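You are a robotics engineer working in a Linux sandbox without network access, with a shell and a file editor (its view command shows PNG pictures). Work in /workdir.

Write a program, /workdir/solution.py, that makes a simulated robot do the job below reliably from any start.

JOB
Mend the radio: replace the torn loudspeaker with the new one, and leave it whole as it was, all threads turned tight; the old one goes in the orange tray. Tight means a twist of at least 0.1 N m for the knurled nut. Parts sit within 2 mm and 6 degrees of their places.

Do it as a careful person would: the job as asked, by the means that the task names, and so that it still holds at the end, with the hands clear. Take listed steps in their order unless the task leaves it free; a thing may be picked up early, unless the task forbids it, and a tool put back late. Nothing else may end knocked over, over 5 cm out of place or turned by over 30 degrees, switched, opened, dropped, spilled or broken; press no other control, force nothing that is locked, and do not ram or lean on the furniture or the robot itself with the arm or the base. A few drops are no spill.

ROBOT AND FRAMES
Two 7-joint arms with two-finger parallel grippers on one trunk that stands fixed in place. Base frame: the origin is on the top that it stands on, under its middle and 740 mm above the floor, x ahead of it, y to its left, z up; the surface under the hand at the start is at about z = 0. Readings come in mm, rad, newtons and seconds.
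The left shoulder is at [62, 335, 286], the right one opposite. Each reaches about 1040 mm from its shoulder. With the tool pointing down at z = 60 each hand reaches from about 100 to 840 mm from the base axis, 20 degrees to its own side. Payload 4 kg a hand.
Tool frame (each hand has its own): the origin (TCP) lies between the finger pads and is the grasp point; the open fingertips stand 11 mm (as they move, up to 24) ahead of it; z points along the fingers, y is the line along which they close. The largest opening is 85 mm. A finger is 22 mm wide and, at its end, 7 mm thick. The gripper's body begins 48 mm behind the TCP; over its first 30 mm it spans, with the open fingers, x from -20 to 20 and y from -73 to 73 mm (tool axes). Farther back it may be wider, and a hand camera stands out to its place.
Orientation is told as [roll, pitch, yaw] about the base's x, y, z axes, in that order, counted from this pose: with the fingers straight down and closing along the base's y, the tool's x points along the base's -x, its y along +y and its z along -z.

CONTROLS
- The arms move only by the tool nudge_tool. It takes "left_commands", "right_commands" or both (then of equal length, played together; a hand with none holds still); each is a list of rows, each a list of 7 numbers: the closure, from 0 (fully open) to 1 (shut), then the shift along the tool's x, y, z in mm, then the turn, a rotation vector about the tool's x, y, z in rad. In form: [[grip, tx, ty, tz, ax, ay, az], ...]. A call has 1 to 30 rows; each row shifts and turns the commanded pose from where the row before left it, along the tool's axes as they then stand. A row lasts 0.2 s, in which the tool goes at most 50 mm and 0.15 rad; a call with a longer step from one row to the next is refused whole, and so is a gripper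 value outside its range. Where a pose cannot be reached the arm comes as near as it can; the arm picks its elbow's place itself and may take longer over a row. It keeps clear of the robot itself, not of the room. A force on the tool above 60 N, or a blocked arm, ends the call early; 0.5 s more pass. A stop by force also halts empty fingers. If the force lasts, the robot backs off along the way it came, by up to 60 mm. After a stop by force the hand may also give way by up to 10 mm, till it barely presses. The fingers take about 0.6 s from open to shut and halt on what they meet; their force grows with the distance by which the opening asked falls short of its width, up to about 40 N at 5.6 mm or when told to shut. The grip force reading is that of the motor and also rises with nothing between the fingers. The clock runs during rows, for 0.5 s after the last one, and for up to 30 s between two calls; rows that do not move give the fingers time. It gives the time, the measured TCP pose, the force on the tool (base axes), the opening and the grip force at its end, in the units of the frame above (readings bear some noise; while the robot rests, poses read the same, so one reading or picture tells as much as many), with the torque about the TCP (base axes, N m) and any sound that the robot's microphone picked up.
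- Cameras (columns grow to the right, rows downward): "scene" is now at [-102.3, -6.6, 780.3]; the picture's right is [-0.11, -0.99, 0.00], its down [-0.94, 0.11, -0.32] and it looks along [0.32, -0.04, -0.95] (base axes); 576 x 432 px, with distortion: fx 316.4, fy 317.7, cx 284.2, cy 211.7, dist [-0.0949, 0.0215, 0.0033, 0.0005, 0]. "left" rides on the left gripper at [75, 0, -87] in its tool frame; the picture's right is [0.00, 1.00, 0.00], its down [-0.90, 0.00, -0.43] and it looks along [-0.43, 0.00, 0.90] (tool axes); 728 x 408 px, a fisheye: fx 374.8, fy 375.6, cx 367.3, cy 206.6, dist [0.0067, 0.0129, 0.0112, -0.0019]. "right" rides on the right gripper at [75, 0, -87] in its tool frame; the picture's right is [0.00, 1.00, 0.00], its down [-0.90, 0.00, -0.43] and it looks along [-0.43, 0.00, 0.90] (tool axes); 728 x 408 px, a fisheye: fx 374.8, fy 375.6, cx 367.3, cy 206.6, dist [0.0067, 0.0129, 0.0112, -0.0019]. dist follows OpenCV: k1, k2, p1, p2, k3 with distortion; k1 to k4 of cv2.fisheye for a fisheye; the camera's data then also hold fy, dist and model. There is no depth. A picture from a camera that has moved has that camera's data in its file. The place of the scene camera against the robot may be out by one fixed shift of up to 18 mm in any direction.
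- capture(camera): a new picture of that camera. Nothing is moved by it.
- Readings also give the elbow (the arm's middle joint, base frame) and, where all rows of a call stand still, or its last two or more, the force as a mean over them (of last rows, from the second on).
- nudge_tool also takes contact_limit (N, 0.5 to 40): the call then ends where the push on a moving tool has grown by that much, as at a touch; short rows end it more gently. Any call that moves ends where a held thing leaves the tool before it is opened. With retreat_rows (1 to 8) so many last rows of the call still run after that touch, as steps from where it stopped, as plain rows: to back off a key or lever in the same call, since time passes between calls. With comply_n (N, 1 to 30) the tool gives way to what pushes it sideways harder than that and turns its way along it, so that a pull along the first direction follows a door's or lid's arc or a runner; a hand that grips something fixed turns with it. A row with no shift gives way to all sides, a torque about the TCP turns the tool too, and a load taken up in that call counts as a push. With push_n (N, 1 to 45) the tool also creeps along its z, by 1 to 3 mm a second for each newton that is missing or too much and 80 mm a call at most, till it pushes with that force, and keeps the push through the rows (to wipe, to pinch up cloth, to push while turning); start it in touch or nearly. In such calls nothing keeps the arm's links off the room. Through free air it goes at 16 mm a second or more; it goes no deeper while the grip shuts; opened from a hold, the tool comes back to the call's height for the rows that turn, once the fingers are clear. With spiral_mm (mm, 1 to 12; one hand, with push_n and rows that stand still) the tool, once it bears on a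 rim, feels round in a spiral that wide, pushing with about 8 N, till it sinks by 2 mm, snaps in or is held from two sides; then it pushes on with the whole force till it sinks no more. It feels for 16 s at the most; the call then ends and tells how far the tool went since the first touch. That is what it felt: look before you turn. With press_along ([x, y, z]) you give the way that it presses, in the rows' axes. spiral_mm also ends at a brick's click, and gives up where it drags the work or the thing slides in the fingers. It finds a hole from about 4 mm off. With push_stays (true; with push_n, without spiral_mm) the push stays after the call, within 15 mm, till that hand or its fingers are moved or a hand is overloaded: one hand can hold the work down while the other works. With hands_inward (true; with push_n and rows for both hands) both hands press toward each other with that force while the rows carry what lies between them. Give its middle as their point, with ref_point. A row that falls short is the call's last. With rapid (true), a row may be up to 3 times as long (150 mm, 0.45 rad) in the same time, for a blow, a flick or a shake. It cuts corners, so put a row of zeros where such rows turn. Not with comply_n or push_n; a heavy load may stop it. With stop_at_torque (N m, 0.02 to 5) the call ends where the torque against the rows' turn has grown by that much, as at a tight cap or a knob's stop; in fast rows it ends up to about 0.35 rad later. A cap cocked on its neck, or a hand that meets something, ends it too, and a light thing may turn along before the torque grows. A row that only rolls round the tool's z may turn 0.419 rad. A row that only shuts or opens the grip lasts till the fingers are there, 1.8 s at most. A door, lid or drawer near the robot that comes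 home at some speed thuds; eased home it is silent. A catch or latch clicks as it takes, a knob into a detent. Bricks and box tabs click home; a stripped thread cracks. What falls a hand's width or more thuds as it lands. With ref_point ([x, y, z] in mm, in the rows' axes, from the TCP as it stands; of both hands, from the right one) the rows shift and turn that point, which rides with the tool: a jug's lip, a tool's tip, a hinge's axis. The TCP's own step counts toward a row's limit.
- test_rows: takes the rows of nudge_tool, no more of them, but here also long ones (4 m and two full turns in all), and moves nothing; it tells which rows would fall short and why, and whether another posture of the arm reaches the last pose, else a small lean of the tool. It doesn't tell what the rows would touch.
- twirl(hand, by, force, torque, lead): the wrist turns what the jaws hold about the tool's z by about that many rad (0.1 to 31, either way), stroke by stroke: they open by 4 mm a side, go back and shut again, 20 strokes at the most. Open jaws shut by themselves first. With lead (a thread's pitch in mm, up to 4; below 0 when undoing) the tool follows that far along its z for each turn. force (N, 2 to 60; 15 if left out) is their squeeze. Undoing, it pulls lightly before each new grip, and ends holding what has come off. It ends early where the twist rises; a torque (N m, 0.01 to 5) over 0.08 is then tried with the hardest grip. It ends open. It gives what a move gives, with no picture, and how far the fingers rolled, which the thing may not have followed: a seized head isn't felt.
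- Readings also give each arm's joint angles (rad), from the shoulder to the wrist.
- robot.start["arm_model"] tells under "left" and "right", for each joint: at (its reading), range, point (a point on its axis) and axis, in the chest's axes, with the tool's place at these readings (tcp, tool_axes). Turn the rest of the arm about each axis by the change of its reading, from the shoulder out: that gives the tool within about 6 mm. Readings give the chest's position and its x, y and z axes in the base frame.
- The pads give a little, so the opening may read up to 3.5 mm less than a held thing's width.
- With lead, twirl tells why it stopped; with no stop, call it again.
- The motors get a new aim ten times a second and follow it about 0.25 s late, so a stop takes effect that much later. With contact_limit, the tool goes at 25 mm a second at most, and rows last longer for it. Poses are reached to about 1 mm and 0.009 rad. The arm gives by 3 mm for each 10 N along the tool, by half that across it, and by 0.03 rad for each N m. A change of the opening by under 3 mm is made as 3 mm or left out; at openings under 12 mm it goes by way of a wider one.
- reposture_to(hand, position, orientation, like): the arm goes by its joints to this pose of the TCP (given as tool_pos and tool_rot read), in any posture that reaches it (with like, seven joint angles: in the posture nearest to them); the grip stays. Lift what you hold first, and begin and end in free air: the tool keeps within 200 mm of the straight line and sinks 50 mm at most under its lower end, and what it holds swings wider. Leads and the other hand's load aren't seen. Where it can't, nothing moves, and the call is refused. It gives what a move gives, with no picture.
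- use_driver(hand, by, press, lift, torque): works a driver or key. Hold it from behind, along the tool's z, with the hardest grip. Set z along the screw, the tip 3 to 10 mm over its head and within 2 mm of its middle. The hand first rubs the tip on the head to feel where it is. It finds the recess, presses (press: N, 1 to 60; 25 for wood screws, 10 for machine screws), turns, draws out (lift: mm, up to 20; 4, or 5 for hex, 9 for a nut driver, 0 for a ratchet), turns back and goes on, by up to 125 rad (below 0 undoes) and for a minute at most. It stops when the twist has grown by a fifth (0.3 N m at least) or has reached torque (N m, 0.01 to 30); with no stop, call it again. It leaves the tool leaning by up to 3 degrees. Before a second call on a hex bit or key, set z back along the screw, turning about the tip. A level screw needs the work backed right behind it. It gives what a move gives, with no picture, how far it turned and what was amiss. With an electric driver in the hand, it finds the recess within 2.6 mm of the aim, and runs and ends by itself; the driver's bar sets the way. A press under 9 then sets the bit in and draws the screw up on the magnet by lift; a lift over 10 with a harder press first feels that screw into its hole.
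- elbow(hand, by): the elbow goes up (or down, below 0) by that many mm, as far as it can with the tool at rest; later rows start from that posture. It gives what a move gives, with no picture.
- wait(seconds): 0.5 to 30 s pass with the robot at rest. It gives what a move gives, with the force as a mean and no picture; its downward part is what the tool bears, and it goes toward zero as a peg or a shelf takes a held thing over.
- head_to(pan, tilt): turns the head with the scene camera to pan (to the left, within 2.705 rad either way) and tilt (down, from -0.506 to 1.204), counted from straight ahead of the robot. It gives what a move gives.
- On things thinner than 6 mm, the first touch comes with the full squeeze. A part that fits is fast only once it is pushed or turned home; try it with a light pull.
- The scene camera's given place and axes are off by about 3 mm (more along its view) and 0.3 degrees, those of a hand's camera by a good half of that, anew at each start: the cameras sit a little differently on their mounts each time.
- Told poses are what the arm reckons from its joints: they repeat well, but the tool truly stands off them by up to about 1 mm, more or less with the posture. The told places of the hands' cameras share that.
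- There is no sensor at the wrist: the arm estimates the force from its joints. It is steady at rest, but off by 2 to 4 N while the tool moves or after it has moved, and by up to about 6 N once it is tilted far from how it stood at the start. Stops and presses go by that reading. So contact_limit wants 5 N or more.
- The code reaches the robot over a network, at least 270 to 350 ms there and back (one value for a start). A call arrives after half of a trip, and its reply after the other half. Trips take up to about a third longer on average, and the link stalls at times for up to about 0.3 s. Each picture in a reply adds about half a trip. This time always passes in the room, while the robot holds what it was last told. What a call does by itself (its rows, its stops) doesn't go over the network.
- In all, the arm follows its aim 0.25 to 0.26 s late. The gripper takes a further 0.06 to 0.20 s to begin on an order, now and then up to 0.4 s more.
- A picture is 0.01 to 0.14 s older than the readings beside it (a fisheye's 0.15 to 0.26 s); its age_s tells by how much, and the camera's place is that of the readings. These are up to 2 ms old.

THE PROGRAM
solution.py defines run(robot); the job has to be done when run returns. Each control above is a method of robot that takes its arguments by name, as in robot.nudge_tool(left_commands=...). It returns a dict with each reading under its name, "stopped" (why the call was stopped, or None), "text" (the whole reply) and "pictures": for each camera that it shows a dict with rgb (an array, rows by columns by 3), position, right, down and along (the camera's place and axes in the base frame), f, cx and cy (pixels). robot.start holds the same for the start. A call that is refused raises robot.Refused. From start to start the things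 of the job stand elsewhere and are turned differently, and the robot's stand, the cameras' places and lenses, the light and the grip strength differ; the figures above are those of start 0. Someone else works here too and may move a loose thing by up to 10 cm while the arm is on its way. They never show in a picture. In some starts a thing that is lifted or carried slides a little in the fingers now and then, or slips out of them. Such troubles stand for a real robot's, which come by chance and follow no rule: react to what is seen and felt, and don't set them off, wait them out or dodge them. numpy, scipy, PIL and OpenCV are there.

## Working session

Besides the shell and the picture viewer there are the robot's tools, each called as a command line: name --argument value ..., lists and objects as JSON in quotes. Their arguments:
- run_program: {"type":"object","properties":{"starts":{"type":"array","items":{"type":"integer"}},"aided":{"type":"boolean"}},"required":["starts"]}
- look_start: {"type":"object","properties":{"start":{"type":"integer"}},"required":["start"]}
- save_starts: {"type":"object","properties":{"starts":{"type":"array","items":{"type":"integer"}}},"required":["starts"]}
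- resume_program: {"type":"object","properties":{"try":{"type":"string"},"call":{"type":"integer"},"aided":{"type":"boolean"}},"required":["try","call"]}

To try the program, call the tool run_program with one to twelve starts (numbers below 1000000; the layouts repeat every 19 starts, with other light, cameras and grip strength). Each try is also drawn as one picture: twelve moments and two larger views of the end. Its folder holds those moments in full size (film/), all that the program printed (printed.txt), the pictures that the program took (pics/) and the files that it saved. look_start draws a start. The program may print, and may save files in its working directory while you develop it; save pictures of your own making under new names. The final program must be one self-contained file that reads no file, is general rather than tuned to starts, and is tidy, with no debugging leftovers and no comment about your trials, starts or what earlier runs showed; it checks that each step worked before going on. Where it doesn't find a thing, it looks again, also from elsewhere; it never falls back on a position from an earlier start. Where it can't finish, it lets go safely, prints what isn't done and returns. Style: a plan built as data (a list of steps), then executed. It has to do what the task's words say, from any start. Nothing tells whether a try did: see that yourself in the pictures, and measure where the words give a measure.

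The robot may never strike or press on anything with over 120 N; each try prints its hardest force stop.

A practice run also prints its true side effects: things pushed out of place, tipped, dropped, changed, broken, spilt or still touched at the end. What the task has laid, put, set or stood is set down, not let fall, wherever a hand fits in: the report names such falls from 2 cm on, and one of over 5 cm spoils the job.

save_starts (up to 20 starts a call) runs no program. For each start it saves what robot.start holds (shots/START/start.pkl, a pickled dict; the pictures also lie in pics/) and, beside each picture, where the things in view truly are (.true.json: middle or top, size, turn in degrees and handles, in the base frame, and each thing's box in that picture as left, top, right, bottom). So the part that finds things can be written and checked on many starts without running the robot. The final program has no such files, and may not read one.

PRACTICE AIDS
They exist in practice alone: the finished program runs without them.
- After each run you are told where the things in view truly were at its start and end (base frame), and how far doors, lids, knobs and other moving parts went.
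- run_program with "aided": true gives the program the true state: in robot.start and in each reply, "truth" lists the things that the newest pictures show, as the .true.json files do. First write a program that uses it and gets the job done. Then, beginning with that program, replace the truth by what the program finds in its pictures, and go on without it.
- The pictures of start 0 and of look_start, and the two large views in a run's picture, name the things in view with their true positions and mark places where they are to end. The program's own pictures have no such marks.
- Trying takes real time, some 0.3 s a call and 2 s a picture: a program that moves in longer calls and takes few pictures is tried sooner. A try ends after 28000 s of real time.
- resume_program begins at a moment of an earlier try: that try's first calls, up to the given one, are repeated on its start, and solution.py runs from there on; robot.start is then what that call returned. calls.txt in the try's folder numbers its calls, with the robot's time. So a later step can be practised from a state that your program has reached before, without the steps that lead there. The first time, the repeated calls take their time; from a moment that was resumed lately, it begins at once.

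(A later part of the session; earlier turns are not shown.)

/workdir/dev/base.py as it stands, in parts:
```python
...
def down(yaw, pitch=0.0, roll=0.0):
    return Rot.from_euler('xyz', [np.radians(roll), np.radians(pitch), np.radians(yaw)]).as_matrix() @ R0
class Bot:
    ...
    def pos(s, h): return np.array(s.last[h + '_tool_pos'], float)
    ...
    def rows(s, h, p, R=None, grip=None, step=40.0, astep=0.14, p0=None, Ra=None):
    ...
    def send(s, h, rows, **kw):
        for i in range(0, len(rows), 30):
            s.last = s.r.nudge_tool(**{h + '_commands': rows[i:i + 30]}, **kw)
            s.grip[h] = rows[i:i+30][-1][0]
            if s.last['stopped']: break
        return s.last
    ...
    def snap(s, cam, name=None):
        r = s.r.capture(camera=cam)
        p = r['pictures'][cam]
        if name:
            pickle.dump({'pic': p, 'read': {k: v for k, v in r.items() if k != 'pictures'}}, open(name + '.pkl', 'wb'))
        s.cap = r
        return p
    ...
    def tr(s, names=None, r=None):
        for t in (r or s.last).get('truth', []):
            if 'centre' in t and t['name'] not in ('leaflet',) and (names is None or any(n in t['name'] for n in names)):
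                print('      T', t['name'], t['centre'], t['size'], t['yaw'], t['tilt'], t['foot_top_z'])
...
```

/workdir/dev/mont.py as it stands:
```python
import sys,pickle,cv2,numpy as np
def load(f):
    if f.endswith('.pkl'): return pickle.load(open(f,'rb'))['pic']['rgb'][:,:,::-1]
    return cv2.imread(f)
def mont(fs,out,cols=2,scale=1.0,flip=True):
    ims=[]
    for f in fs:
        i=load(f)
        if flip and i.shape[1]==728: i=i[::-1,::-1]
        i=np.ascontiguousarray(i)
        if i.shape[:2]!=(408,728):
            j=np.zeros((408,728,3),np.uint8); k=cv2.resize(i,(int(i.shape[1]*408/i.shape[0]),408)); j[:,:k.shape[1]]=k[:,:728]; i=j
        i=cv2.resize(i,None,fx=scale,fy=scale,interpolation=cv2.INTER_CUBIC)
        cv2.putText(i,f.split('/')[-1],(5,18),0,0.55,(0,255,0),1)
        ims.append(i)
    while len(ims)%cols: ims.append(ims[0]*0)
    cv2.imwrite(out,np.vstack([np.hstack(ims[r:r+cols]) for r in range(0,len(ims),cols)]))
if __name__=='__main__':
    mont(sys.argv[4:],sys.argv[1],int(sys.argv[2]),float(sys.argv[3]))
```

```bash
cd /workdir; cat dev/e9.py; tail -80 runs/012_start0/printed.txt
```

```text
def find(b,name,near):
    ts=[t for t in b.last['truth'] if t['name']==name and 'centre' in t]
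    return min(ts,key=lambda t:np.linalg.norm(np.array(t['centre'][:2])-near[:2]))
def stroke(b,h,ang,dz=0.0):
    n=int(np.ceil(abs(ang)/0.41)); o=1-28/85
    rows=[[1,0,0,0,0,0,0]]+[[1,0,0,0,0,0,ang/n]]*n+[[o,0,0,0,0,0,0]]+[[o,0,0,0,0,0,-ang/n]]*n+[[o,0,0,-dz,0,0,0]]
    b.send(h,rows)
def liftnut(b,h):
    b.jaw(h,0); p=b.pos(h); b.move(h,[p[0],p[1],p[2]+5]); b.tr(['case','nut'])
    if find(b,'radio case',p)['foot_top_z'][1]>59:
        b.move(h,p); b.jaw(h,28); return False
    b.move(h,[p[0],p[1],110]); b.tr(['case','nut']); return True
def put(b,h,p,R,z,w):
    b.move(h,[p[0],p[1],110],R); b.move(h,[p[0],p[1],z+6]); b.move(h,[p[0],p[1],z-6],step=2,contact_limit=5); b.jaw(h,w); b.move(h,[p[0],p[1],110])
def run(robot):
    b = Bot(robot); b.grip={'left':1-28/85,'right':0.47}
    h='left'
    b.truth('left',['nut'])
    tot=31.5
    for i in range(8):
        stroke(b,h,-3.2,0.5); tot+=3.2; print('turns',tot/6.283); b.tr(['nut'])
        if liftnut(b,h): break
    b.snap(h,'n3')
    put(b,h,[125,-3],down(180),25,36)
    b.snap(h,'n4'); b.snap('scene'); b.last['truth']=b.cap['truth']
    c=find(b,'knurled nut',np.array([199,-93]))['centre']
    b.move(h,[c[0],c[1],110],down(90)); b.move(h,[c[0],c[1],110],down(0)); b.snap(h,'n5'); b.move(h,[c[0],c[1],61.5],grip=1-28/85)
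    t=0
    while t<tot-1:
        stroke(b,h,-4.4,0.7); t+=4.4; print('turns',t/6.283); b.tr(['nut'])
    if not liftnut(b,h): return
    b.move(h,[c[0],c[1],110],down(90))
    put(b,h,[170,-150],down(170),25,36)
    b.move(h,[200,100,250]); b.move(h,[300,330,320])
    h='right'
    b.move(h,[200,-50,250],down(-90),grip=0.1)
    b.move(h,[195,-24,120],down(-87)); b.snap(h,'p0'); b.tr(None,b.cap); b.last['truth']=b.cap['truth']
    t=find(b,'radio front panel',np.array([195,-24])); c=t['centre']
    b.move(h,[c[0],c[1],44],down(t['yaw'])); b.jaw(h,0); b.snap(h,'p1')
    p=b.pos(h)
    for k in range(3):
        b.send(h,[[1,0,0,-2,0,0,0]]*2); b.rep(h,'lift'); b.tr(['case','panel','grille'])
    if find(b,'radio case',p)['foot_top_z'][1]>59: return
    b.move(h,[c[0],c[1],110]); b.snap(h,'p2'); b.tr(None,b.cap)
    b.move(h,[220,-150,110]); b.move(h,[330,-290,110],down(-180))
    put(b,h,[330,-290],down(-180),21,80)
    b.move(h,[220,-150,110],down(-120))
    b.move(h,[195,-14,85],down(-87)); b.snap(h,'i0'); b.tr(None,b.cap)
    b.move(h,[215,-24,85],down(0)); b.snap(h,'i1'); b.tr(None,b.cap)
move left t 293.1 pos [199.9, -94.9, 110.9] rot [-0.29  0.    0.34] F [-0.8, 1.8, -1.4] M [-0.46, -0.13, 0.0] w 20.0 gf 40.2 q [ 0.57  0.93 -1.2   1.77  0.96  1.15  1.05] e [345. 157. 543.]
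      T radio case [191.0, -26.0, 29.0] [190.0, 58.0, 58.0] -84.0 0 [0.0, 58.0]
      T knurled nut [125.0, -3.0, 4.0] [19.0, 19.0, 8.0] -133.0 0 [0.0, 8.0]
      T knurled nut [200.0, -95.0, 89.0] [19.0, 19.0, 8.0] -123.0 1 [84.0, 93.0]
move left t 296.3 pos [198.4, -95.9, 109.3] rot [ 0.11 -0.17 89.67] F [-1.7, -0.4, -1.7] M [0.0, -0.07, -0.03] w 20.0 gf 40.0 q [ 0.73  0.74 -0.84  1.77  0.67  0.95 -0.27] e [275. 149. 599.]
move left t 299.4 pos [169.6, -149.6, 110.4] rot [ -0.11   0.   169.88] F [-1.1, 0.5, -0.9] M [-0.07, -0.12, 0.01] w 20.0 gf 39.4 q [ 1.06  0.7  -0.45  1.62  0.36  0.92 -1.47] e [195.  99. 610.]
move left t 300.8 pos [170.7, -149.8, 30.6] rot [ -0.11   0.   170.28] F [-1.7, 0.9, -1.1] M [-0.12, -0.21, 0.0] w 20.0 gf 39.4 q [ 1.1   0.83 -0.4   1.67  0.44  0.73 -1.54] e [206.  59. 572.]
move left t 302.6 pos [170.5, -150.7, 26.5] rot [  0.     0.   170.28] F [0.5, 1.1, 0.5] M [-0.22, 0.3, 0.06] w 20.0 gf 39.6 q [ 1.1   0.83 -0.39  1.67  0.44  0.72 -1.54] e [206.  56. 570.]
      ["stopped in row 4 (left hand): the force on the tool changed by as much as was asked; the commanded pose now lies on the row's line, as far along as the tool got"]
jaw left t 303.8 pos [170.7, -150.8, 26.5] rot [ -0.11   0.   170.23] F [0.9, 1.2, -0.1] M [-0.31, 0.31, 0.04] w 35.6 gf 0.1 q [ 1.1   0.83 -0.39  1.67  0.44  0.72 -1.54] e [206.  56. 570.]
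move left t 305.3 pos [169.2, -149.4, 110.2] rot [  0.     0.   170.28] F [0.0, -1.5, -1.8] M [0.11, 0.05, -0.07] w 35.6 gf 0.1 q [ 1.06  0.69 -0.45  1.62  0.36  0.91 -1.48] e [195.  99. 611.]
move left t 307.9 pos [199.9, 101.0, 250.0] rot [  0.     0.   170.28] F [0.9, 0.5, -1.2] M [-0.24, 0.16, -0.06] w 35.6 gf 0.1 q [ 0.47 -0.01 -0.54  2.07 -0.01  1.08 -0.83] e [ 56. 339. 707.]
move left t 310.9 pos [302.0, 328.3, 320.1] rot [ -0.11   0.   170.23] F [-1.1, 0.1, -1.4] M [-0.19, -0.09, -0.03] w 35.6 gf 0.0 q [ 0.12 -0.16  0.09  1.96  0.02  1.34  0.14] e [ -4. 343. 702.]
move right t 314.3 pos [200.2, -49.6, 249.9] rot [ -0.23   0.   -90.01] F [-1.3, -0.6, 0.0] M [0.33, -0.17, 0.13] w 77.2 gf 0.0 q [ 0.68  0.11 -0.46  1.96  0.05  1.09  0.41] e [  96. -308.  705.]
move right t 315.9 pos [195.1, -24.8, 121.0] rot [  0.17  -0.11 -87.09] F [-0.7, -0.7, -0.4] M [0.36, -0.23, 0.0] w 77.2 gf 0.1 q [ 0.83  0.39 -0.42  2.13  0.26  0.67  0.2 ] e [ 171. -219.  676.]
      T radio case [191.0, -23.0, 29.0] [190.0, 58.0, 58.0] -84.0 0 [0.0, 58.0]
      T new loudspeaker [163.0, 142.0, 12.0] [46.0, 46.0, 23.0] -171.0 0 [0.0, 23.0]
      T speaker grille [191.0, -23.0, 34.0] [49.0, 49.0, 11.0] -84.0 0 [28.0, 39.0]
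      T radio front panel [191.0, -22.0, 29.0] [190.0, 58.0, 14.0] -84.0 0 [22.0, 36.0]
      T knurled nut [125.0, -3.0, 4.0] [19.0, 19.0, 8.0] -133.0 0 [0.0, 8.0]
      T radio knob [125.0, 49.0, 8.0] [24.0, 24.0, 16.0] -152.0 0 [0.0, 16.0]
      T knurled nut [171.0, -150.0, 4.0] [19.0, 19.0, 8.0] 47.0 0 [0.0, 8.0]
      T radio knob [128.0, -55.0, 8.0] [24.0, 24.0, 16.0] -15.0 0 [0.0, 16.0]
      T orange tray [80.0, -190.0, 13.0] [110.0, 90.0, 26.0] -90.0 0 [0.0, 26.0]
move right t 317.7 pos [191.1, -22.0, 43.5] rot [  0.    -0.11 -83.82] F [-1.8, -1.1, 0.5] M [0.35, -0.09, -0.01] w 77.2 gf 0.0 q [ 0.94  0.58 -0.3   2.21  0.41  0.41  0.1 ] e [ 199. -150.  640.]
jaw right t 319.6 pos [191.2, -21.9, 43.9] rot [  0.11   0.   -83.82] F [-1.8, -1.1, 0.7] M [0.37, -0.09, 0.0] w 58.1 gf 39.7 q [ 0.94  0.57 -0.3   2.21  0.42  0.41  0.1 ] e [ 198. -150.  640.]
lift right t 321.4 pos [191.1, -21.4, 46.9] rot [  0.11  -0.11 -83.82] F [-0.5, -1.2, -0.4] M [0.22, 0.14, -0.11] w 58.1 gf 40.3 q [ 0.94  0.56 -0.31  2.2   0.41  0.43  0.1 ] e [ 197. -153.  642.]
      T radio case [191.0, -23.0, 29.0] [190.0, 58.0, 58.0] -84.0 0 [0.0, 58.0]
      T speaker grille [191.0, -23.0, 34.0] [49.0, 49.0, 11.0] -84.0 0 [28.0, 39.0]
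      T radio front panel [191.0, -22.0, 32.0] [190.0, 58.0, 14.0] -84.0 0 [25.0, 39.0]
lift right t 322.7 pos [191.3, -21.0, 51.9] rot [  0.17   0.   -83.82] F [-0.7, -0.3, -1.3] M [0.18, 0.14, -0.15] w 58.1 gf 40.1 q [ 0.93  0.56 -0.32  2.2   0.4   0.44  0.11] e [ 196. -157.  645.]
      T radio case [191.0, -22.0, 29.0] [190.0, 58.0, 58.0] -84.0 0 [0.0, 58.0]
      T speaker grille [191.0, -22.0, 34.0] [49.0, 49.0, 11.0] -84.0 0 [28.0, 39.0]
      T radio front panel [191.0, -22.0, 37.0] [190.0, 58.0, 14.0] -84.0 0 [30.0, 44.0]
lift right t 323.9 pos [191.0, -21.4, 55.7] rot [  0.11   0.   -83.82] F [-0.6, -1.0, -0.7] M [0.4, 0.08, -0.16] w 58.1 gf 39.3 q [ 0.92  0.55 -0.33  2.2   0.4   0.45  0.11] e [ 195. -161.  647.]
      T radio case [191.0, -22.0, 29.0] [190.0, 58.0, 58.0] -84.0 0 [0.0, 58.0]
      T speaker grille [191.0, -22.0, 34.0] [49.0, 49.0, 11.0] -84.0 0 [28.0, 39.0]
      T radio front panel [191.0, -22.0, 41.0] [190.0, 58.0, 14.0] -84.0 0 [34.0, 48.0]
move right t 325.2 pos [191.4, -22.4, 110.2] rot [  0.17   0.   -83.82] F [0.1, 0.2, -1.6] M [0.07, 0.1, -0.04] w 58.1 gf 40.0 q [ 0.83  0.42 -0.43  2.15  0.3   0.64  0.21] e [ 178. -210.  672.]
      T radio case [191.0, -22.0, 29.0] [190.0, 58.0, 58.0] -84.0 0 [0.0, 58.0]
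      T new loudspeaker [163.0, 142.0, 12.0] [46.0, 46.0, 23.0] -171.0 0 [0.0, 23.0]
      T clamp ring [191.0, -23.0, 29.0] [78.0, 50.0, 4.0] -84.0 0 [27.0, 31.0]
      T speaker grille [191.0, -22.0, 34.0] [49.0, 49.0, 11.0] -84.0 0 [28.0, 39.0]
      T radio front panel [191.0, -23.0, 95.0] [190.0, 58.0, 14.0] -84.0 0 [88.0, 102.0]
      T knurled nut [125.0, -3.0, 4.0] [19.0, 19.0, 8.0] -133.0 0 [0.0, 8.0]
      T radio knob [125.0, 49.0, 8.0] [24.0, 24.0, 16.0] -152.0 0 [0.0, 16.0]
      T knurled nut [171.0, -150.0, 4.0] [19.0, 19.0, 8.0] 47.0 0 [0.0, 8.0]
      T radio knob [128.0, -55.0, 8.0] [24.0, 24.0, 16.0] -15.0 0 [0.0, 16.0]
      T orange tray [80.0, -190.0, 13.0] [110.0, 90.0, 26.0] -90.0 0 [0.0, 26.0]
move right t 327.4 pos [219.5, -149.5, 109.6] rot [  0.11   0.11 -83.82] F [-0.9, 0.3, -0.9] M [0.12, -0.14, -0.18] w 58.1 gf 39.5 q [ 0.44  0.26 -0.47  2.42  0.24  0.5   0.56] e [ 157. -291.  693.]
move right t 330.6 pos [329.7, -290.8, 108.8] rot [  0.11  -0.17 179.91] F [-1.6, 0.9, -1.7] M [-0.1, -0.24, 0.03] w 58.1 gf 40.3 q [ 0.16  0.28  0.03  2.34 -0.01  0.53 -0.13] e [ 175. -316.  690.]
move right t 331.7 pos [329.8, -289.7, 110.6] rot [   0.11   -0.17 -180.02] F [-0.5, 0.2, -1.3] M [0.03, -0.12, -0.03] w 58.1 gf 39.8 q [ 0.17  0.27  0.03  2.33 -0.01  0.54 -0.13] e [ 173. -316.  691.]
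move right t 333.2 pos [331.0, -289.9, 28.1] rot [   0.     -0.92 -180.02] F [-0.2, 0.6, 5.5] M [-0.04, 0.5, 0.18] w 58.1 gf 40.1 q [ 0.14  0.55  0.01  2.4  -0.03  0.21 -0.11] e [ 276. -304.  646.]
move right t 334.9 pos [329.6, -290.3, 23.5] rot [  -0.23   -0.29 -179.68] F [-3.0, 0.2, -0.1] M [0.26, -0.41, 0.15] w 58.1 gf 39.5 q [ 0.13  0.56 -0.    2.42 -0.02  0.17 -0.11] e [ 281. -306.  643.]
      ["stopped in row 4 (right hand): the force on the tool changed by as much as was asked; the commanded pose now lies on the row's line, as far along as the tool got"]
jaw right t 336.4 pos [330.3, -289.6, 23.5] rot [  -0.4    -0.23 -179.79] F [-3.9, -0.6, 0.3] M [0.27, -0.46, 0.32] w 80.7 gf 0.6 q [ 0.13  0.56 -0.    2.42 -0.03  0.17 -0.11] e [ 281. -306.  643.]
move right t 337.9 pos [330.5, -289.4, 109.6] rot [ -0.29   0.11 180.02] F [-0.4, -0.4, -1.2] M [0.28, -0.11, -0.07] w 80.7 gf 0.1 q [ 0.15  0.28  0.01  2.34 -0.02  0.52 -0.12] e [ 174. -318.  691.]
move right t 340.3 pos [219.3, -149.5, 110.1] rot [   0.29   -0.17 -119.81] F [-0.6, 0.1, -0.1] M [0.19, -0.22, 0.04] w 80.7 gf 0.0 q [ 0.57  0.24 -0.33  2.42  0.17  0.5   0.01] e [ 146. -282.  695.]
move right t 342.3 pos [195.4, -14.1, 84.9] rot [ -0.11   0.23 -87.09] F [-0.5, -1.8, 0.3] M [0.52, 0.06, 0.01] w 80.7 gf 0.1 q [ 0.84  0.49 -0.43  2.15  0.37  0.57  0.09] e [ 196. -187.  658.]
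      T radio case [190.0, -23.0, 29.0] [190.0, 58.0, 58.0] -83.0 0 [0.0, 58.0]
      T new loudspeaker [143.0, 132.0, 12.0] [46.0, 46.0, 23.0] -173.0 0 [0.0, 23.0]
      T clamp ring [190.0, -24.0, 29.0] [78.0, 50.0, 4.0] -83.0 0 [27.0, 31.0]
      T speaker grille [190.0, -23.0, 34.0] [49.0, 49.0, 11.0] -83.0 0 [28.0, 39.0]
      T radio front panel [329.0, -291.0, 7.0] [190.0, 58.0, 14.0] 180.0 0 [0.0, 14.0]
      T knurled nut [125.0, -3.0, 4.0] [19.0, 19.0, 8.0] -133.0 0 [0.0, 8.0]
      T radio knob [125.0, 49.0, 8.0] [24.0, 24.0, 16.0] -152.0 0 [0.0, 16.0]
      T knurled nut [171.0, -150.0, 4.0] [19.0, 19.0, 8.0] 47.0 0 [0.0, 8.0]
      T radio knob [128.0, -55.0, 8.0] [24.0, 24.0, 16.0] -15.0 0 [0.0, 16.0]
      T orange tray [80.0, -190.0, 13.0] [110.0, 90.0, 26.0] -90.0 0 [0.0, 26.0]
move right t 345.9 pos [215.5, -24.4, 84.4] rot [0.   0.06 0.  ] F [-1.9, 0.2, -0.1] M [0.04, -0.12, 0.21] w 80.7 gf 0.1 q [ 0.49  0.62 -0.85  2.14  0.74  0.7   1.3 ] e [ 277. -223.  630.]
      T radio case [190.0, -23.0, 29.0] [190.0, 58.0, 58.0] -83.0 0 [0.0, 58.0]
      T new loudspeaker [143.0, 132.0, 12.0] [46.0, 46.0, 23.0] -173.0 0 [0.0, 23.0]
      T clamp ring [190.0, -24.0, 29.0] [78.0, 50.0, 4.0] -83.0 0 [27.0, 31.0]
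      T speaker grille [190.0, -23.0, 34.0] [49.0, 49.0, 11.0] -83.0 0 [28.0, 39.0]
      T radio front panel [329.0, -291.0, 7.0] [190.0, 58.0, 14.0] 180.0 0 [0.0, 14.0]
      T knurled nut [125.0, -3.0, 4.0] [19.0, 19.0, 8.0] -133.0 0 [0.0, 8.0]
      T radio knob [125.0, 49.0, 8.0] [24.0, 24.0, 16.0] -152.0 0 [0.0, 16.0]
      T knurled nut [171.0, -150.0, 4.0] [19.0, 19.0, 8.0] 47.0 0 [0.0, 8.0]
      T radio knob [128.0, -55.0, 8.0] [24.0, 24.0, 16.0] -15.0 0 [0.0, 16.0]
      T orange tray [80.0, -190.0, 13.0] [110.0, 90.0, 26.0] -90.0 0 [0.0, 26.0]
```

```bash
cd /workdir; python dev/mont.py /tmp/m1.png 2 1.0 runs/012_start0/{p0,p1,p2,i0,i1,n3}.pkl; python - <<'E'
import pickle,cv2
for n in ('i0','i1'):
    p=pickle.load(open(f'runs/012_start0/{n}.pkl','rb'))['pic']
    im=p['rgb'][::-1,::-1,::-1]
    cv2.imwrite(f'/tmp/{n}.png',cv2.resize(im[40:340,180:560],None,fx=3,fy=3,interpolation=cv2.INTER_CUBIC))
E
```

```text
(no output)
```

View /tmp/m1.png

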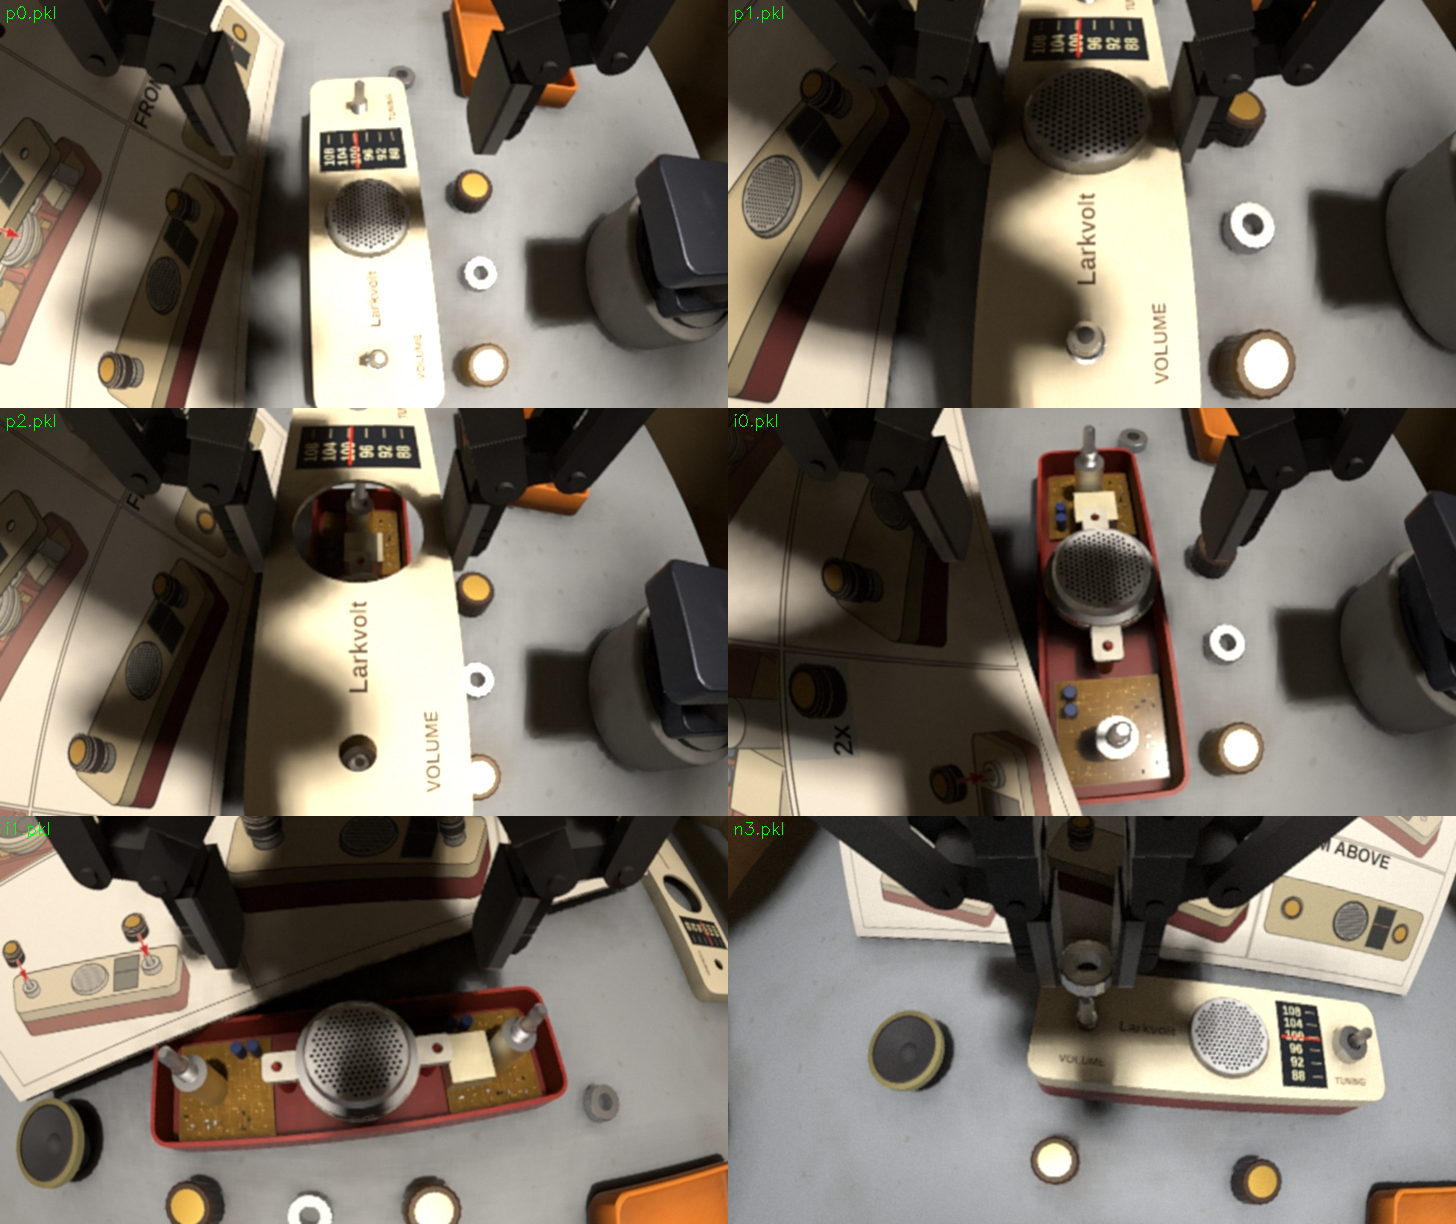

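View /workdir/runs/012_start0/film.png

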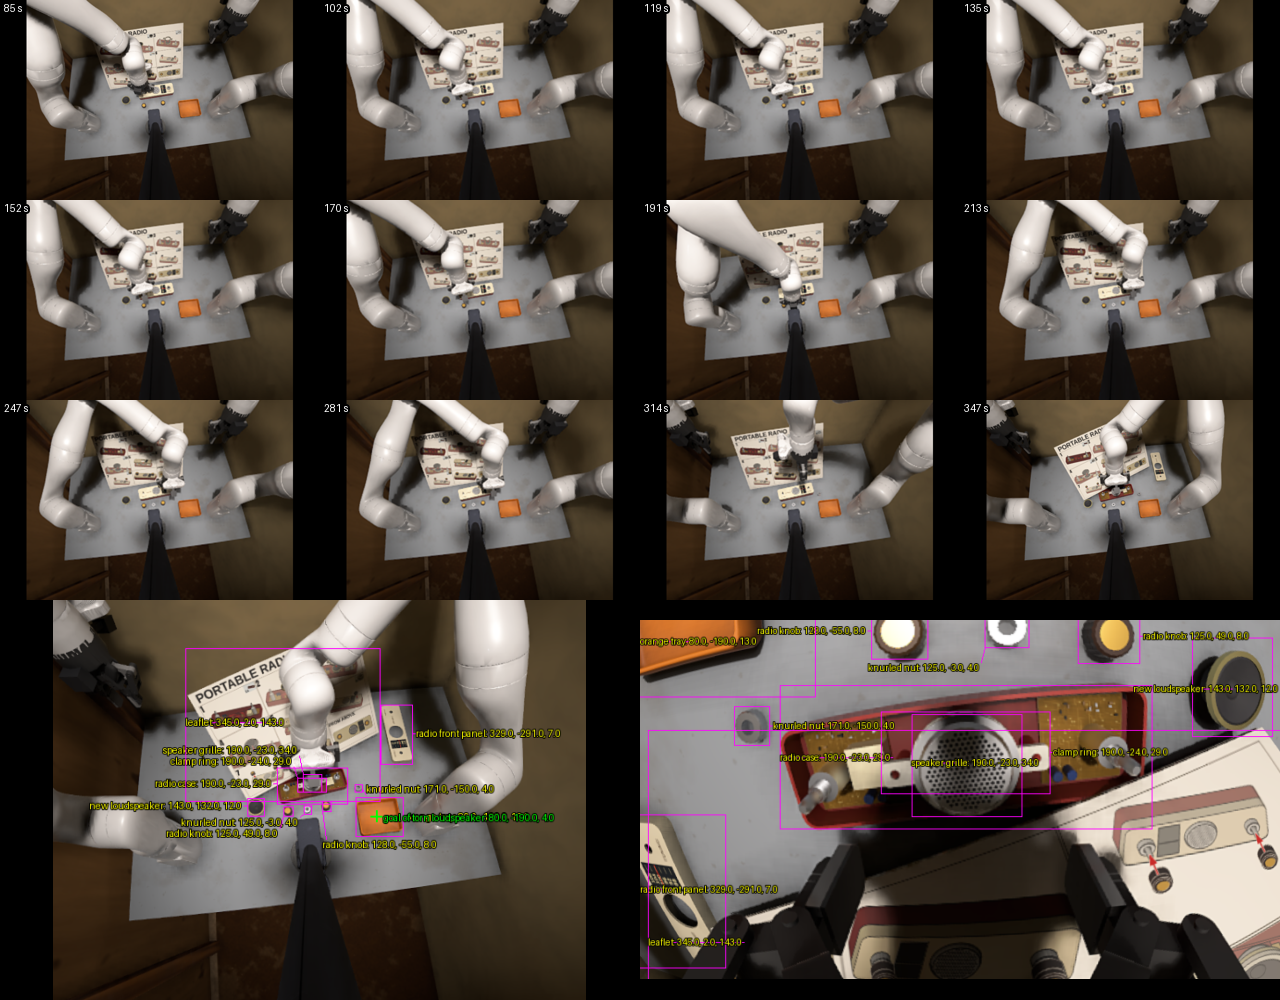

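View /tmp/i0.png

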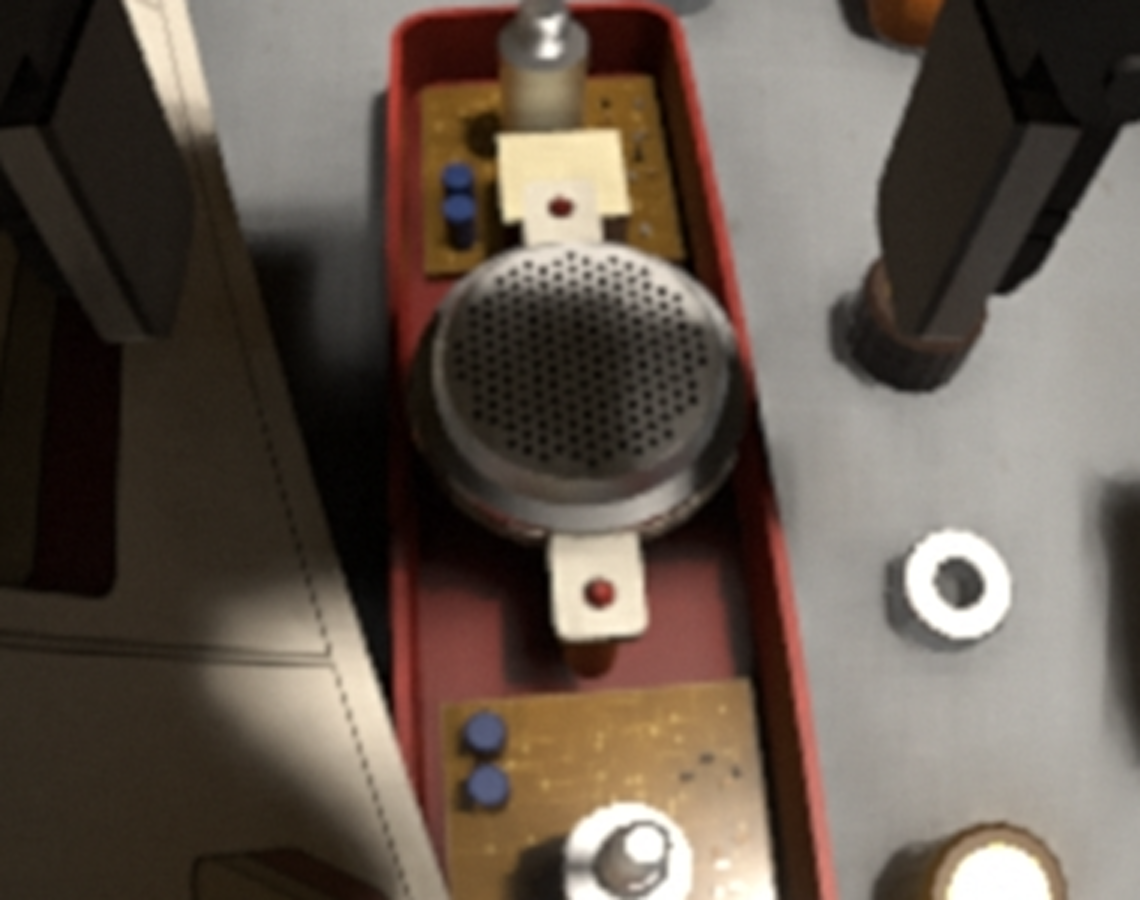

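View /tmp/i1.png

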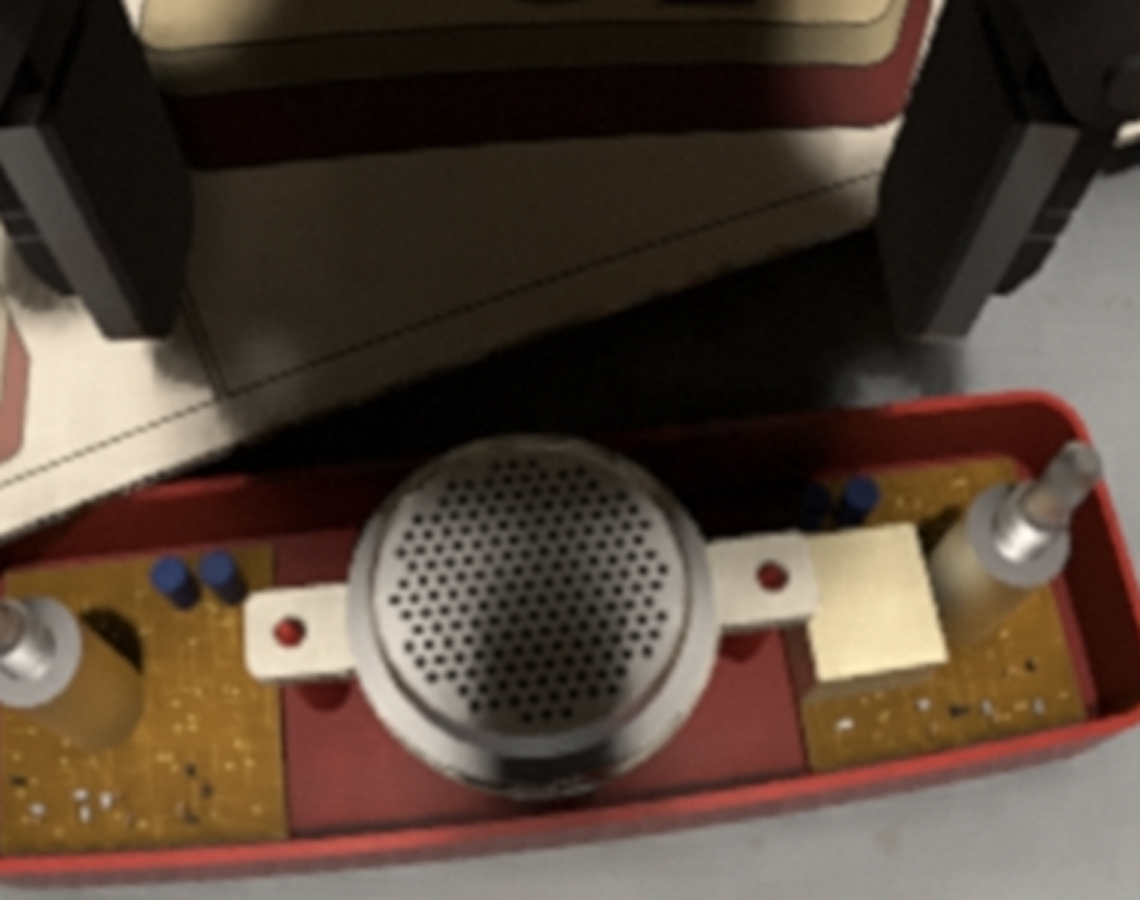

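```bash
cd /workdir; tail -22 runs/012_start0/calls.txt | cut -c1-200; ls shots/0 shots/0/pics; cat shots/0/pics/*scene*.true.json | head -c 3000
```

```text
115 315.9 s nudge_tool
116 316.3 s capture
117 317.7 s nudge_tool
118 319.6 s nudge_tool
119 320.0 s capture
120 321.4 s nudge_tool
121 322.7 s nudge_tool
122 323.9 s nudge_tool
123 325.2 s nudge_tool
124 325.5 s capture
125 327.4 s nudge_tool
126 330.6 s nudge_tool
127 331.7 s nudge_tool
128 333.2 s nudge_tool
129 334.9 s nudge_tool
130 336.4 s nudge_tool
131 337.9 s nudge_tool
132 340.3 s nudge_tool
133 342.3 s nudge_tool
134 342.7 s capture
135 345.9 s nudge_tool
136 346.2 s capture
shots/0:
pics
start.pkl

shots/0/pics:
000_left.json
000_left.png
000_left.true.json
000_right.json
000_right.png
000_right.true.json
000_scene.json
000_scene.png
000_scene.true.json
{"time_s": 0.0, "things": [{"name": "radio case", "centre": [195.0, -25.0, 29.0], "size": [190.0, 58.0, 58.0], "yaw": -87.0, "tilt": 0, "foot_top_z": [0.0, 58.0], "box": [245, 201, 318, 216]}, {"name": "new loudspeaker", "centre": [163.0, 142.0, 12.0], "size": [46.0, 46.0, 23.0], "yaw": -171.0, "tilt": 0, "foot_top_z": [0.0, 23.0], "box": [206, 207, 225, 225]}, {"name": "speaker grille", "centre": [195.0, -25.0, 34.0], "size": [49.0, 49.0, 11.0], "yaw": -87.0, "tilt": 0, "foot_top_z": [28.0, 39.0], "box": [272, 187, 289, 203]}, {"name": "radio front panel", "centre": [195.0, -25.0, 29.0], "size": [190.0, 58.0, 14.0], "yaw": -87.0, "tilt": 0, "foot_top_z": [22.0, 36.0], "box": [241, 179, 319, 214]}, {"name": "knurled nut", "centre": [191.0, 45.0, 40.0], "size": [19.0, 19.0, 8.0], "yaw": -87.0, "tilt": 0, "foot_top_z": [36.0, 44.0]}, {"name": "radio knob", "centre": [191.0, 45.0, 56.0], "size": [24.0, 24.0, 16.0], "yaw": -87.0, "tilt": 0, "foot_top_z": [48.0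, 64.0], "box": [246, 191, 256, 202]}, {"name": "knurled nut", "centre": [198.0, -95.0, 40.0], "size": [19.0, 19.0, 8.0], "yaw": -87.0, "tilt": 0, "foot_top_z": [36.0, 44.0]}, {"name": "radio knob", "centre": [198.0, -95.0, 56.0], "size": [24.0, 24.0, 16.0], "yaw": -87.0, "tilt": 0, "foot_top_z": [48.0, 64.0], "box": [303, 182, 313, 193]}, {"name": "orange tray", "top": [80.0, -190.0, 4.0], "size": [100.0, 80.0], "yaw": -90.0}, {"name": "leaflet", "centre": [351.0, 28.0, 133.0], "size": [420.0, 193.0, 265.0], "yaw": -87.0, "tilt": 0, "foot_top_z": [0.0, 265.0], "box": [137, 49, 341, 193]}, {"name": "orange tray", "centre": [80.0, -190.0, 13.0], "size": [110.0, 90.0, 26.0], "yaw": -90.0, "tilt": 0, "foot_top_z": [0.0, 26.0], "box": [327, 213, 378, 255]}]}
```

```bash
cd /workdir; cat > dev/e10.py <<'E'
def find(b,name,near=None):
    ts=[t for t in b.cap['truth'] if name in t['name'] and 'centre' in t]
    return ts[0]
def go(b,h,p,R=None,**kw):
    b.send(h,b.rows(h,p,R,kw.pop('grip',None),kw.pop('step',45)),**kw)
def brief(b,h,tag):
    r=b.last; print(tag,'t',r['time'],r[h+'_tool_pos'],'F',r[h+'_wrist_force'],'w',r[h+'_grip_width'],r['stopped'] and r['stopped'][:40],[l for l in r['text'].split('\n') if 'heard' in l or 'reach' in l or 'leant' in l])
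N=['case','ring','grille','speaker']
def run(robot):
    b = Bot(robot); b.grip={'left':1-36/85,'right':1.0}
    h='right'
    go(b,h,[191,-22,320]); go(b,h,[330,-300,320],down(-180)); go(b,h,[330,-300,32]); go(b,h,[330,-300,17],step=2,contact_limit=5); brief(b,h,'panel down')
    go(b,h,b.pos(h),grip=0.1); go(b,h,[330,-300,300]); go(b,h,[191,-22,300],down(-84)); go(b,h,[191,-22,80],grip=1-60/85)
    b.snap(h,'a0'); b.tr(N,b.cap)
    t=find(b,'ring'); c=t['centre']; R=down(t['yaw'])
    # ring with grille on it
    go(b,h,[c[0],c[1],47],R); brief(b,h,'at ring'); b.snap(h,'a1')
    go(b,h,b.pos(h),grip=1); brief(b,h,'shut'); b.snap(h,'a2'); b.tr(N,b.cap)
    for k in range(3):
        b.send(h,[[1,0,0,-3,0,0,0]]); brief(b,h,'lift'); b.tr(N)
    go(b,h,[c[0],c[1],100]); b.snap(h,'a3'); b.tr(N,b.cap)
    go(b,h,[95,120,100]); go(b,h,[95,120,28]); go(b,h,[95,120,14],step=2,contact_limit=5); brief(b,h,'ring down'); b.tr(N)
    go(b,h,b.pos(h),grip=1-60/85); go(b,h,[95,120,100]); b.snap(h,'a4'); b.tr(N,b.cap)
    go(b,h,[c[0],c[1]+5,75]); b.snap(h,'a5'); b.tr(N,b.cap)
    go(b,h,[c[0]+10,c[1],75],down(0)); b.snap(h,'a6'); b.tr(N,b.cap)
    t=find(b,'torn'); c=t['centre']
    go(b,h,[c[0],c[1],75],R,grip=1-56/85); go(b,h,[c[0],c[1],50]); go(b,h,[c[0],c[1],38],step=2,contact_limit=5); brief(b,h,'touch'); b.snap(h,'a7')
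    b.send(h,[[1-56/85,0,0,-2,0,0,0]]); go(b,h,b.pos(h),grip=1); brief(b,h,'shut'); b.tr(N)
    for k in range(3):
        b.send(h,[[1,0,0,-3,0,0,0]]); brief(b,h,'lift'); b.tr(N)
    b.snap(h,'a8')
E
cat dev/base.py dev/e10.py > solution.py
```

```text
(no output)
```

resume_program --try "012_start0" --call 124 --aided true

```text
start 0: the program ran to its end; ended at 381 s after 38 calls; force stops 0; side effects: pr torn is still touched; picture: runs/013_start0/film.png
truly, at the start (base frame, mm): radio case middle [195.0, -25.0, 29.0], turned -87.0 degrees; new loudspeaker middle [163.0, 142.0, 12.0], turned -171.0 degrees; speaker grille middle [195.0, -25.0, 34.0], turned -87.0 degrees; radio front panel middle [195.0, -25.0, 29.0], turned -87.0 degrees; knurled nut middle [191.0, 45.0, 40.0], turned -87.0 degrees; radio knob middle [191.0, 45.0, 56.0], turned -87.0 degrees; knurled nut middle [198.0, -95.0, 40.0], turned -87.0 degrees; radio knob middle [198.0, -95.0, 56.0], turned -87.0 degrees; orange tray top [80.0, -190.0, 4.0], turned -90.0 degrees; leaflet middle [351.0, 28.0, 133.0], turned -87.0 degrees; orange tray middle [80.0, -190.0, 13.0], turned -90.0 degrees
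truly, at the end (base frame, mm): radio case middle [191.0, -23.0, 29.0], turned -84.0 degrees; new loudspeaker middle [163.0, 142.0, 12.0], turned -171.0 degrees; clamp ring middle [95.0, 120.0, 2.0], turned -84.0 degrees; speaker grille middle [95.0, 120.0, 7.0], turned -84.0 degrees; radio front panel middle [329.0, -300.0, 7.0], turned -180.0 degrees; knurled nut middle [125.0, -3.0, 4.0], turned -133.0 degrees; radio knob middle [125.0, 49.0, 8.0], turned -152.0 degrees; knurled nut middle [171.0, -150.0, 4.0], turned 47.0 degrees; radio knob middle [128.0, -55.0, 8.0], turned -15.0 degrees; torn loudspeaker middle [191.0, -23.0, 23.0], turned -84.0 degrees; orange tray top [80.0, -190.0, 4.0], turned -90.0 degrees; leaflet middle [351.0, 28.0, 133.0], turned -87.0 degrees; orange tray middle [80.0, -190.0, 13.0], turned -90.0 degrees
.0]
      T torn loudspeaker [191.0, -23.0, 16.0] [46.0, 46.0, 23.0] -84.0 0 [4.0, 27.0]
      T radio case [191.0, -23.0, 29.0] [190.0, 58.0, 58.0] -84.0 0 [0.0, 58.0]
      T new loudspeaker [163.0, 142.0, 12.0] [46.0, 46.0, 23.0] -171.0 0 [0.0, 23.0]
      T clamp ring [95.0, 120.0, 2.0] [78.0, 50.0, 4.0] -84.0 0 [0.0, 4.0]
      T speaker grille [95.0, 120.0, 7.0] [49.0, 49.0, 11.0] -84.0 0 [1.0, 12.0]
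      T torn loudspeaker [191.0, -23.0, 16.0] [46.0, 46.0, 23.0] -84.0 0 [4.0, 27.0]
touch t 374.0 [191.2, -23.3, 40.9] F [0.1, -1.0, 0.5] w 56.8 stopped in row 6 (right hand): the force []
shut t 377.6 [191.4, -22.8, 43.9] F [-0.3, -0.8, 1.7] w 46.0 None []
      T radio case [191.0, -22.0, 29.0] [190.0, 58.0, 58.0] -84.0 0 [0.0, 58.0]
      T new loudspeaker [163.0, 142.0, 12.0] [46.0, 46.0, 23.0] -171.0 0 [0.0, 23.0]
      T clamp ring [95.0, 120.0, 2.0] [78.0, 50.0, 4.0] -84.0 0 [0.0, 4.0]
      T speaker grille [95.0, 120.0, 7.0] [49.0, 49.0, 11.0] -84.0 0 [1.0, 12.0]
      T torn loudspeaker [191.0, -23.0, 15.0] [46.0, 46.0, 23.0] -84.0 0 [4.0, 27.0]
lift t 378.6 [191.3, -23.0, 45.6] F [0.4, 0.0, -1.7] w 46.0 None []
      T radio case [191.0, -23.0, 29.0] [190.0, 58.0, 58.0] -84.0 0 [0.0, 58.0]
      T new loudspeaker [163.0, 142.0, 12.0] [46.0, 46.0, 23.0] -171.0 0 [0.0, 23.0]
      T clamp ring [95.0, 120.0, 2.0] [78.0, 50.0, 4.0] -84.0 0 [0.0, 4.0]
      T speaker grille [95.0, 120.0, 7.0] [49.0, 49.0, 11.0] -84.0 0 [1.0, 12.0]
      T torn loudspeaker [191.0, -23.0, 17.0] [46.0, 46.0, 23.0] -84.0 0 [6.0, 29.0]
lift t 379.6 [191.2, -23.3, 48.8] F [-0.1, 0.6, -2.4] w 46.0 None []
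      T radio case [191.0, -23.0, 29.0] [190.0, 58.0, 58.0] -84.0 0 [0.0, 58.0]
      T new loudspeaker [163.0, 142.0, 12.0] [46.0, 46.0, 23.0] -171.0 0 [0.0, 23.0]
      T clamp ring [95.0, 120.0, 2.0] [78.0, 50.0, 4.0] -84.0 0 [0.0, 4.0]
      T speaker grille [95.0, 120.0, 7.0] [49.0, 49.0, 11.0] -84.0 0 [1.0, 12.0]
      T torn loudspeaker [191.0, -23.0, 20.0] [46.0, 46.0, 23.0] -84.0 0 [9.0, 32.0]
lift t 380.7 [191.1, -23.2, 51.7] F [-0.4, 0.1, -1.3] w 46.0 None []
      T radio case [191.0, -23.0, 29.0] [190.0, 58.0, 58.0] -84.0 0 [0.0, 58.0]
      T new loudspeaker [163.0, 142.0, 12.0] [46.0, 46.0, 23.0] -171.0 0 [0.0, 23.0]
      T clamp ring [95.0, 120.0, 2.0] [78.0, 50.0, 4.0] -84.0 0 [0.0, 4.0]
      T speaker grille [95.0, 120.0, 7.0] [49.0, 49.0, 11.0] -84.0 0 [1.0, 12.0]
      T torn loudspeaker [191.0, -23.0, 23.0] [46.0, 46.0, 23.0] -84.0 0 [12.0, 35.0]
```

```bash
cd /workdir; grep -v "radio case\|new loud" runs/013_start0/printed.txt | head -40; python dev/mont.py /tmp/m1.png 2 1.0 runs/013_start0/a{1,2,3,4,5,6,7,8}.pkl
```

```text
panel down t 335.6 [331.4, -300.1, 22.1] F [-0.8, -0.8, -0.9] w 58.1 stopped in row 8 (right hand): the force []
      T clamp ring [191.0, -23.0, 29.0] [78.0, 50.0, 4.0] -84.0 0 [27.0, 31.0]
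      T speaker grille [191.0, -22.0, 34.0] [49.0, 49.0, 11.0] -84.0 0 [28.0, 39.0]
at ring t 346.1 [190.6, -22.4, 46.3] F [-1.1, 0.0, -0.2] w 59.6 None []
shut t 348.3 [191.0, -22.2, 46.8] F [-1.1, 0.2, 0.2] w 50.4 None []
      T clamp ring [191.0, -23.0, 29.0] [78.0, 50.0, 4.0] -84.0 0 [27.0, 31.0]
      T speaker grille [191.0, -22.0, 34.0] [49.0, 49.0, 11.0] -84.0 0 [28.0, 40.0]
lift t 349.9 [190.9, -22.4, 49.9] F [-0.8, 0.4, -0.4] w 50.4 None []
      T clamp ring [191.0, -23.0, 32.0] [78.0, 50.0, 4.0] -84.0 0 [30.0, 34.0]
      T speaker grille [191.0, -22.0, 37.0] [49.0, 49.0, 11.0] -84.0 0 [31.0, 43.0]
lift t 350.9 [191.1, -22.3, 52.6] F [-1.4, 0.1, -0.5] w 50.4 None []
      T clamp ring [191.0, -23.0, 35.0] [78.0, 50.0, 4.0] -84.0 0 [33.0, 37.0]
      T speaker grille [191.0, -22.0, 40.0] [49.0, 49.0, 11.0] -84.0 0 [34.0, 46.0]
lift t 352.0 [191.0, -22.5, 55.6] F [-1.0, 0.3, -0.9] w 50.4 None []
      T clamp ring [191.0, -23.0, 38.0] [78.0, 50.0, 4.0] -84.0 0 [36.0, 40.0]
      T speaker grille [191.0, -22.0, 43.0] [49.0, 49.0, 11.0] -84.0 0 [37.0, 48.0]
      T clamp ring [191.0, -23.0, 82.0] [78.0, 50.0, 4.0] -84.0 0 [80.0, 84.0]
      T speaker grille [191.0, -23.0, 87.0] [49.0, 49.0, 11.0] -84.0 0 [81.0, 93.0]
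      T torn loudspeaker [191.0, -23.0, 16.0] [46.0, 46.0, 23.0] -84.0 0 [4.0, 27.0]
ring down t 358.7 [95.2, 120.1, 21.1] F [-0.9, -0.2, 0.5] w 50.4 stopped in row 7 (right hand): the force []
      T clamp ring [95.0, 120.0, 3.0] [78.0, 50.0, 4.0] -84.0 0 [1.0, 6.0]
      T speaker grille [95.0, 120.0, 8.0] [49.0, 49.0, 11.0] -84.0 0 [2.0, 14.0]
      T torn loudspeaker [191.0, -23.0, 16.0] [46.0, 46.0, 23.0] -84.0 0 [4.0, 27.0]
      T clamp ring [95.0, 120.0, 2.0] [78.0, 50.0, 4.0] -84.0 0 [0.0, 4.0]
      T speaker grille [95.0, 120.0, 7.0] [49.0, 49.0, 11.0] -84.0 0 [1.0, 12.0]
      T torn loudspeaker [191.0, -23.0, 16.0] [46.0, 46.0, 23.0] -84.0 0 [4.0, 27.0]
      T clamp ring [95.0, 120.0, 2.0] [78.0, 50.0, 4.0] -84.0 0 [0.0, 4.0]
      T speaker grille [95.0, 120.0, 7.0] [49.0, 49.0, 11.0] -84.0 0 [1.0, 12.0]
      T torn loudspeaker [191.0, -23.0, 16.0] [46.0, 46.0, 23.0] -84.0 0 [4.0, 27.0]
      T clamp ring [95.0, 120.0, 2.0] [78.0, 50.0, 4.0] -84.0 0 [0.0, 4.0]
      T speaker grille [95.0, 120.0, 7.0] [49.0, 49.0, 11.0] -84.0 0 [1.0, 12.0]
      T torn loudspeaker [191.0, -23.0, 16.0] [46.0, 46.0, 23.0] -84.0 0 [4.0, 27.0]
touch t 374.0 [191.2, -23.3, 40.9] F [0.1, -1.0, 0.5] w 56.8 stopped in row 6 (right hand): the force []
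shut t 377.6 [191.4, -22.8, 43.9] F [-0.3, -0.8, 1.7] w 46.0 None []
      T clamp ring [95.0, 120.0, 2.0] [78.0, 50.0, 4.0] -84.0 0 [0.0, 4.0]
      T speaker grille [95.0, 120.0, 7.0] [49.0, 49.0, 11.0] -84.0 0 [1.0, 12.0]
      T torn loudspeaker [191.0, -23.0, 15.0] [46.0, 46.0, 23.0] -84.0 0 [4.0, 27.0]
lift t 378.6 [191.3, -23.0, 45.6] F [0.4, 0.0, -1.7] w 46.0 None []
      T clamp ring [95.0, 120.0, 2.0] [78.0, 50.0, 4.0] -84.0 0 [0.0, 4.0]
      T speaker grille [95.0, 120.0, 7.0] [49.0, 49.0, 11.0] -84.0 0 [1.0, 12.0]
```

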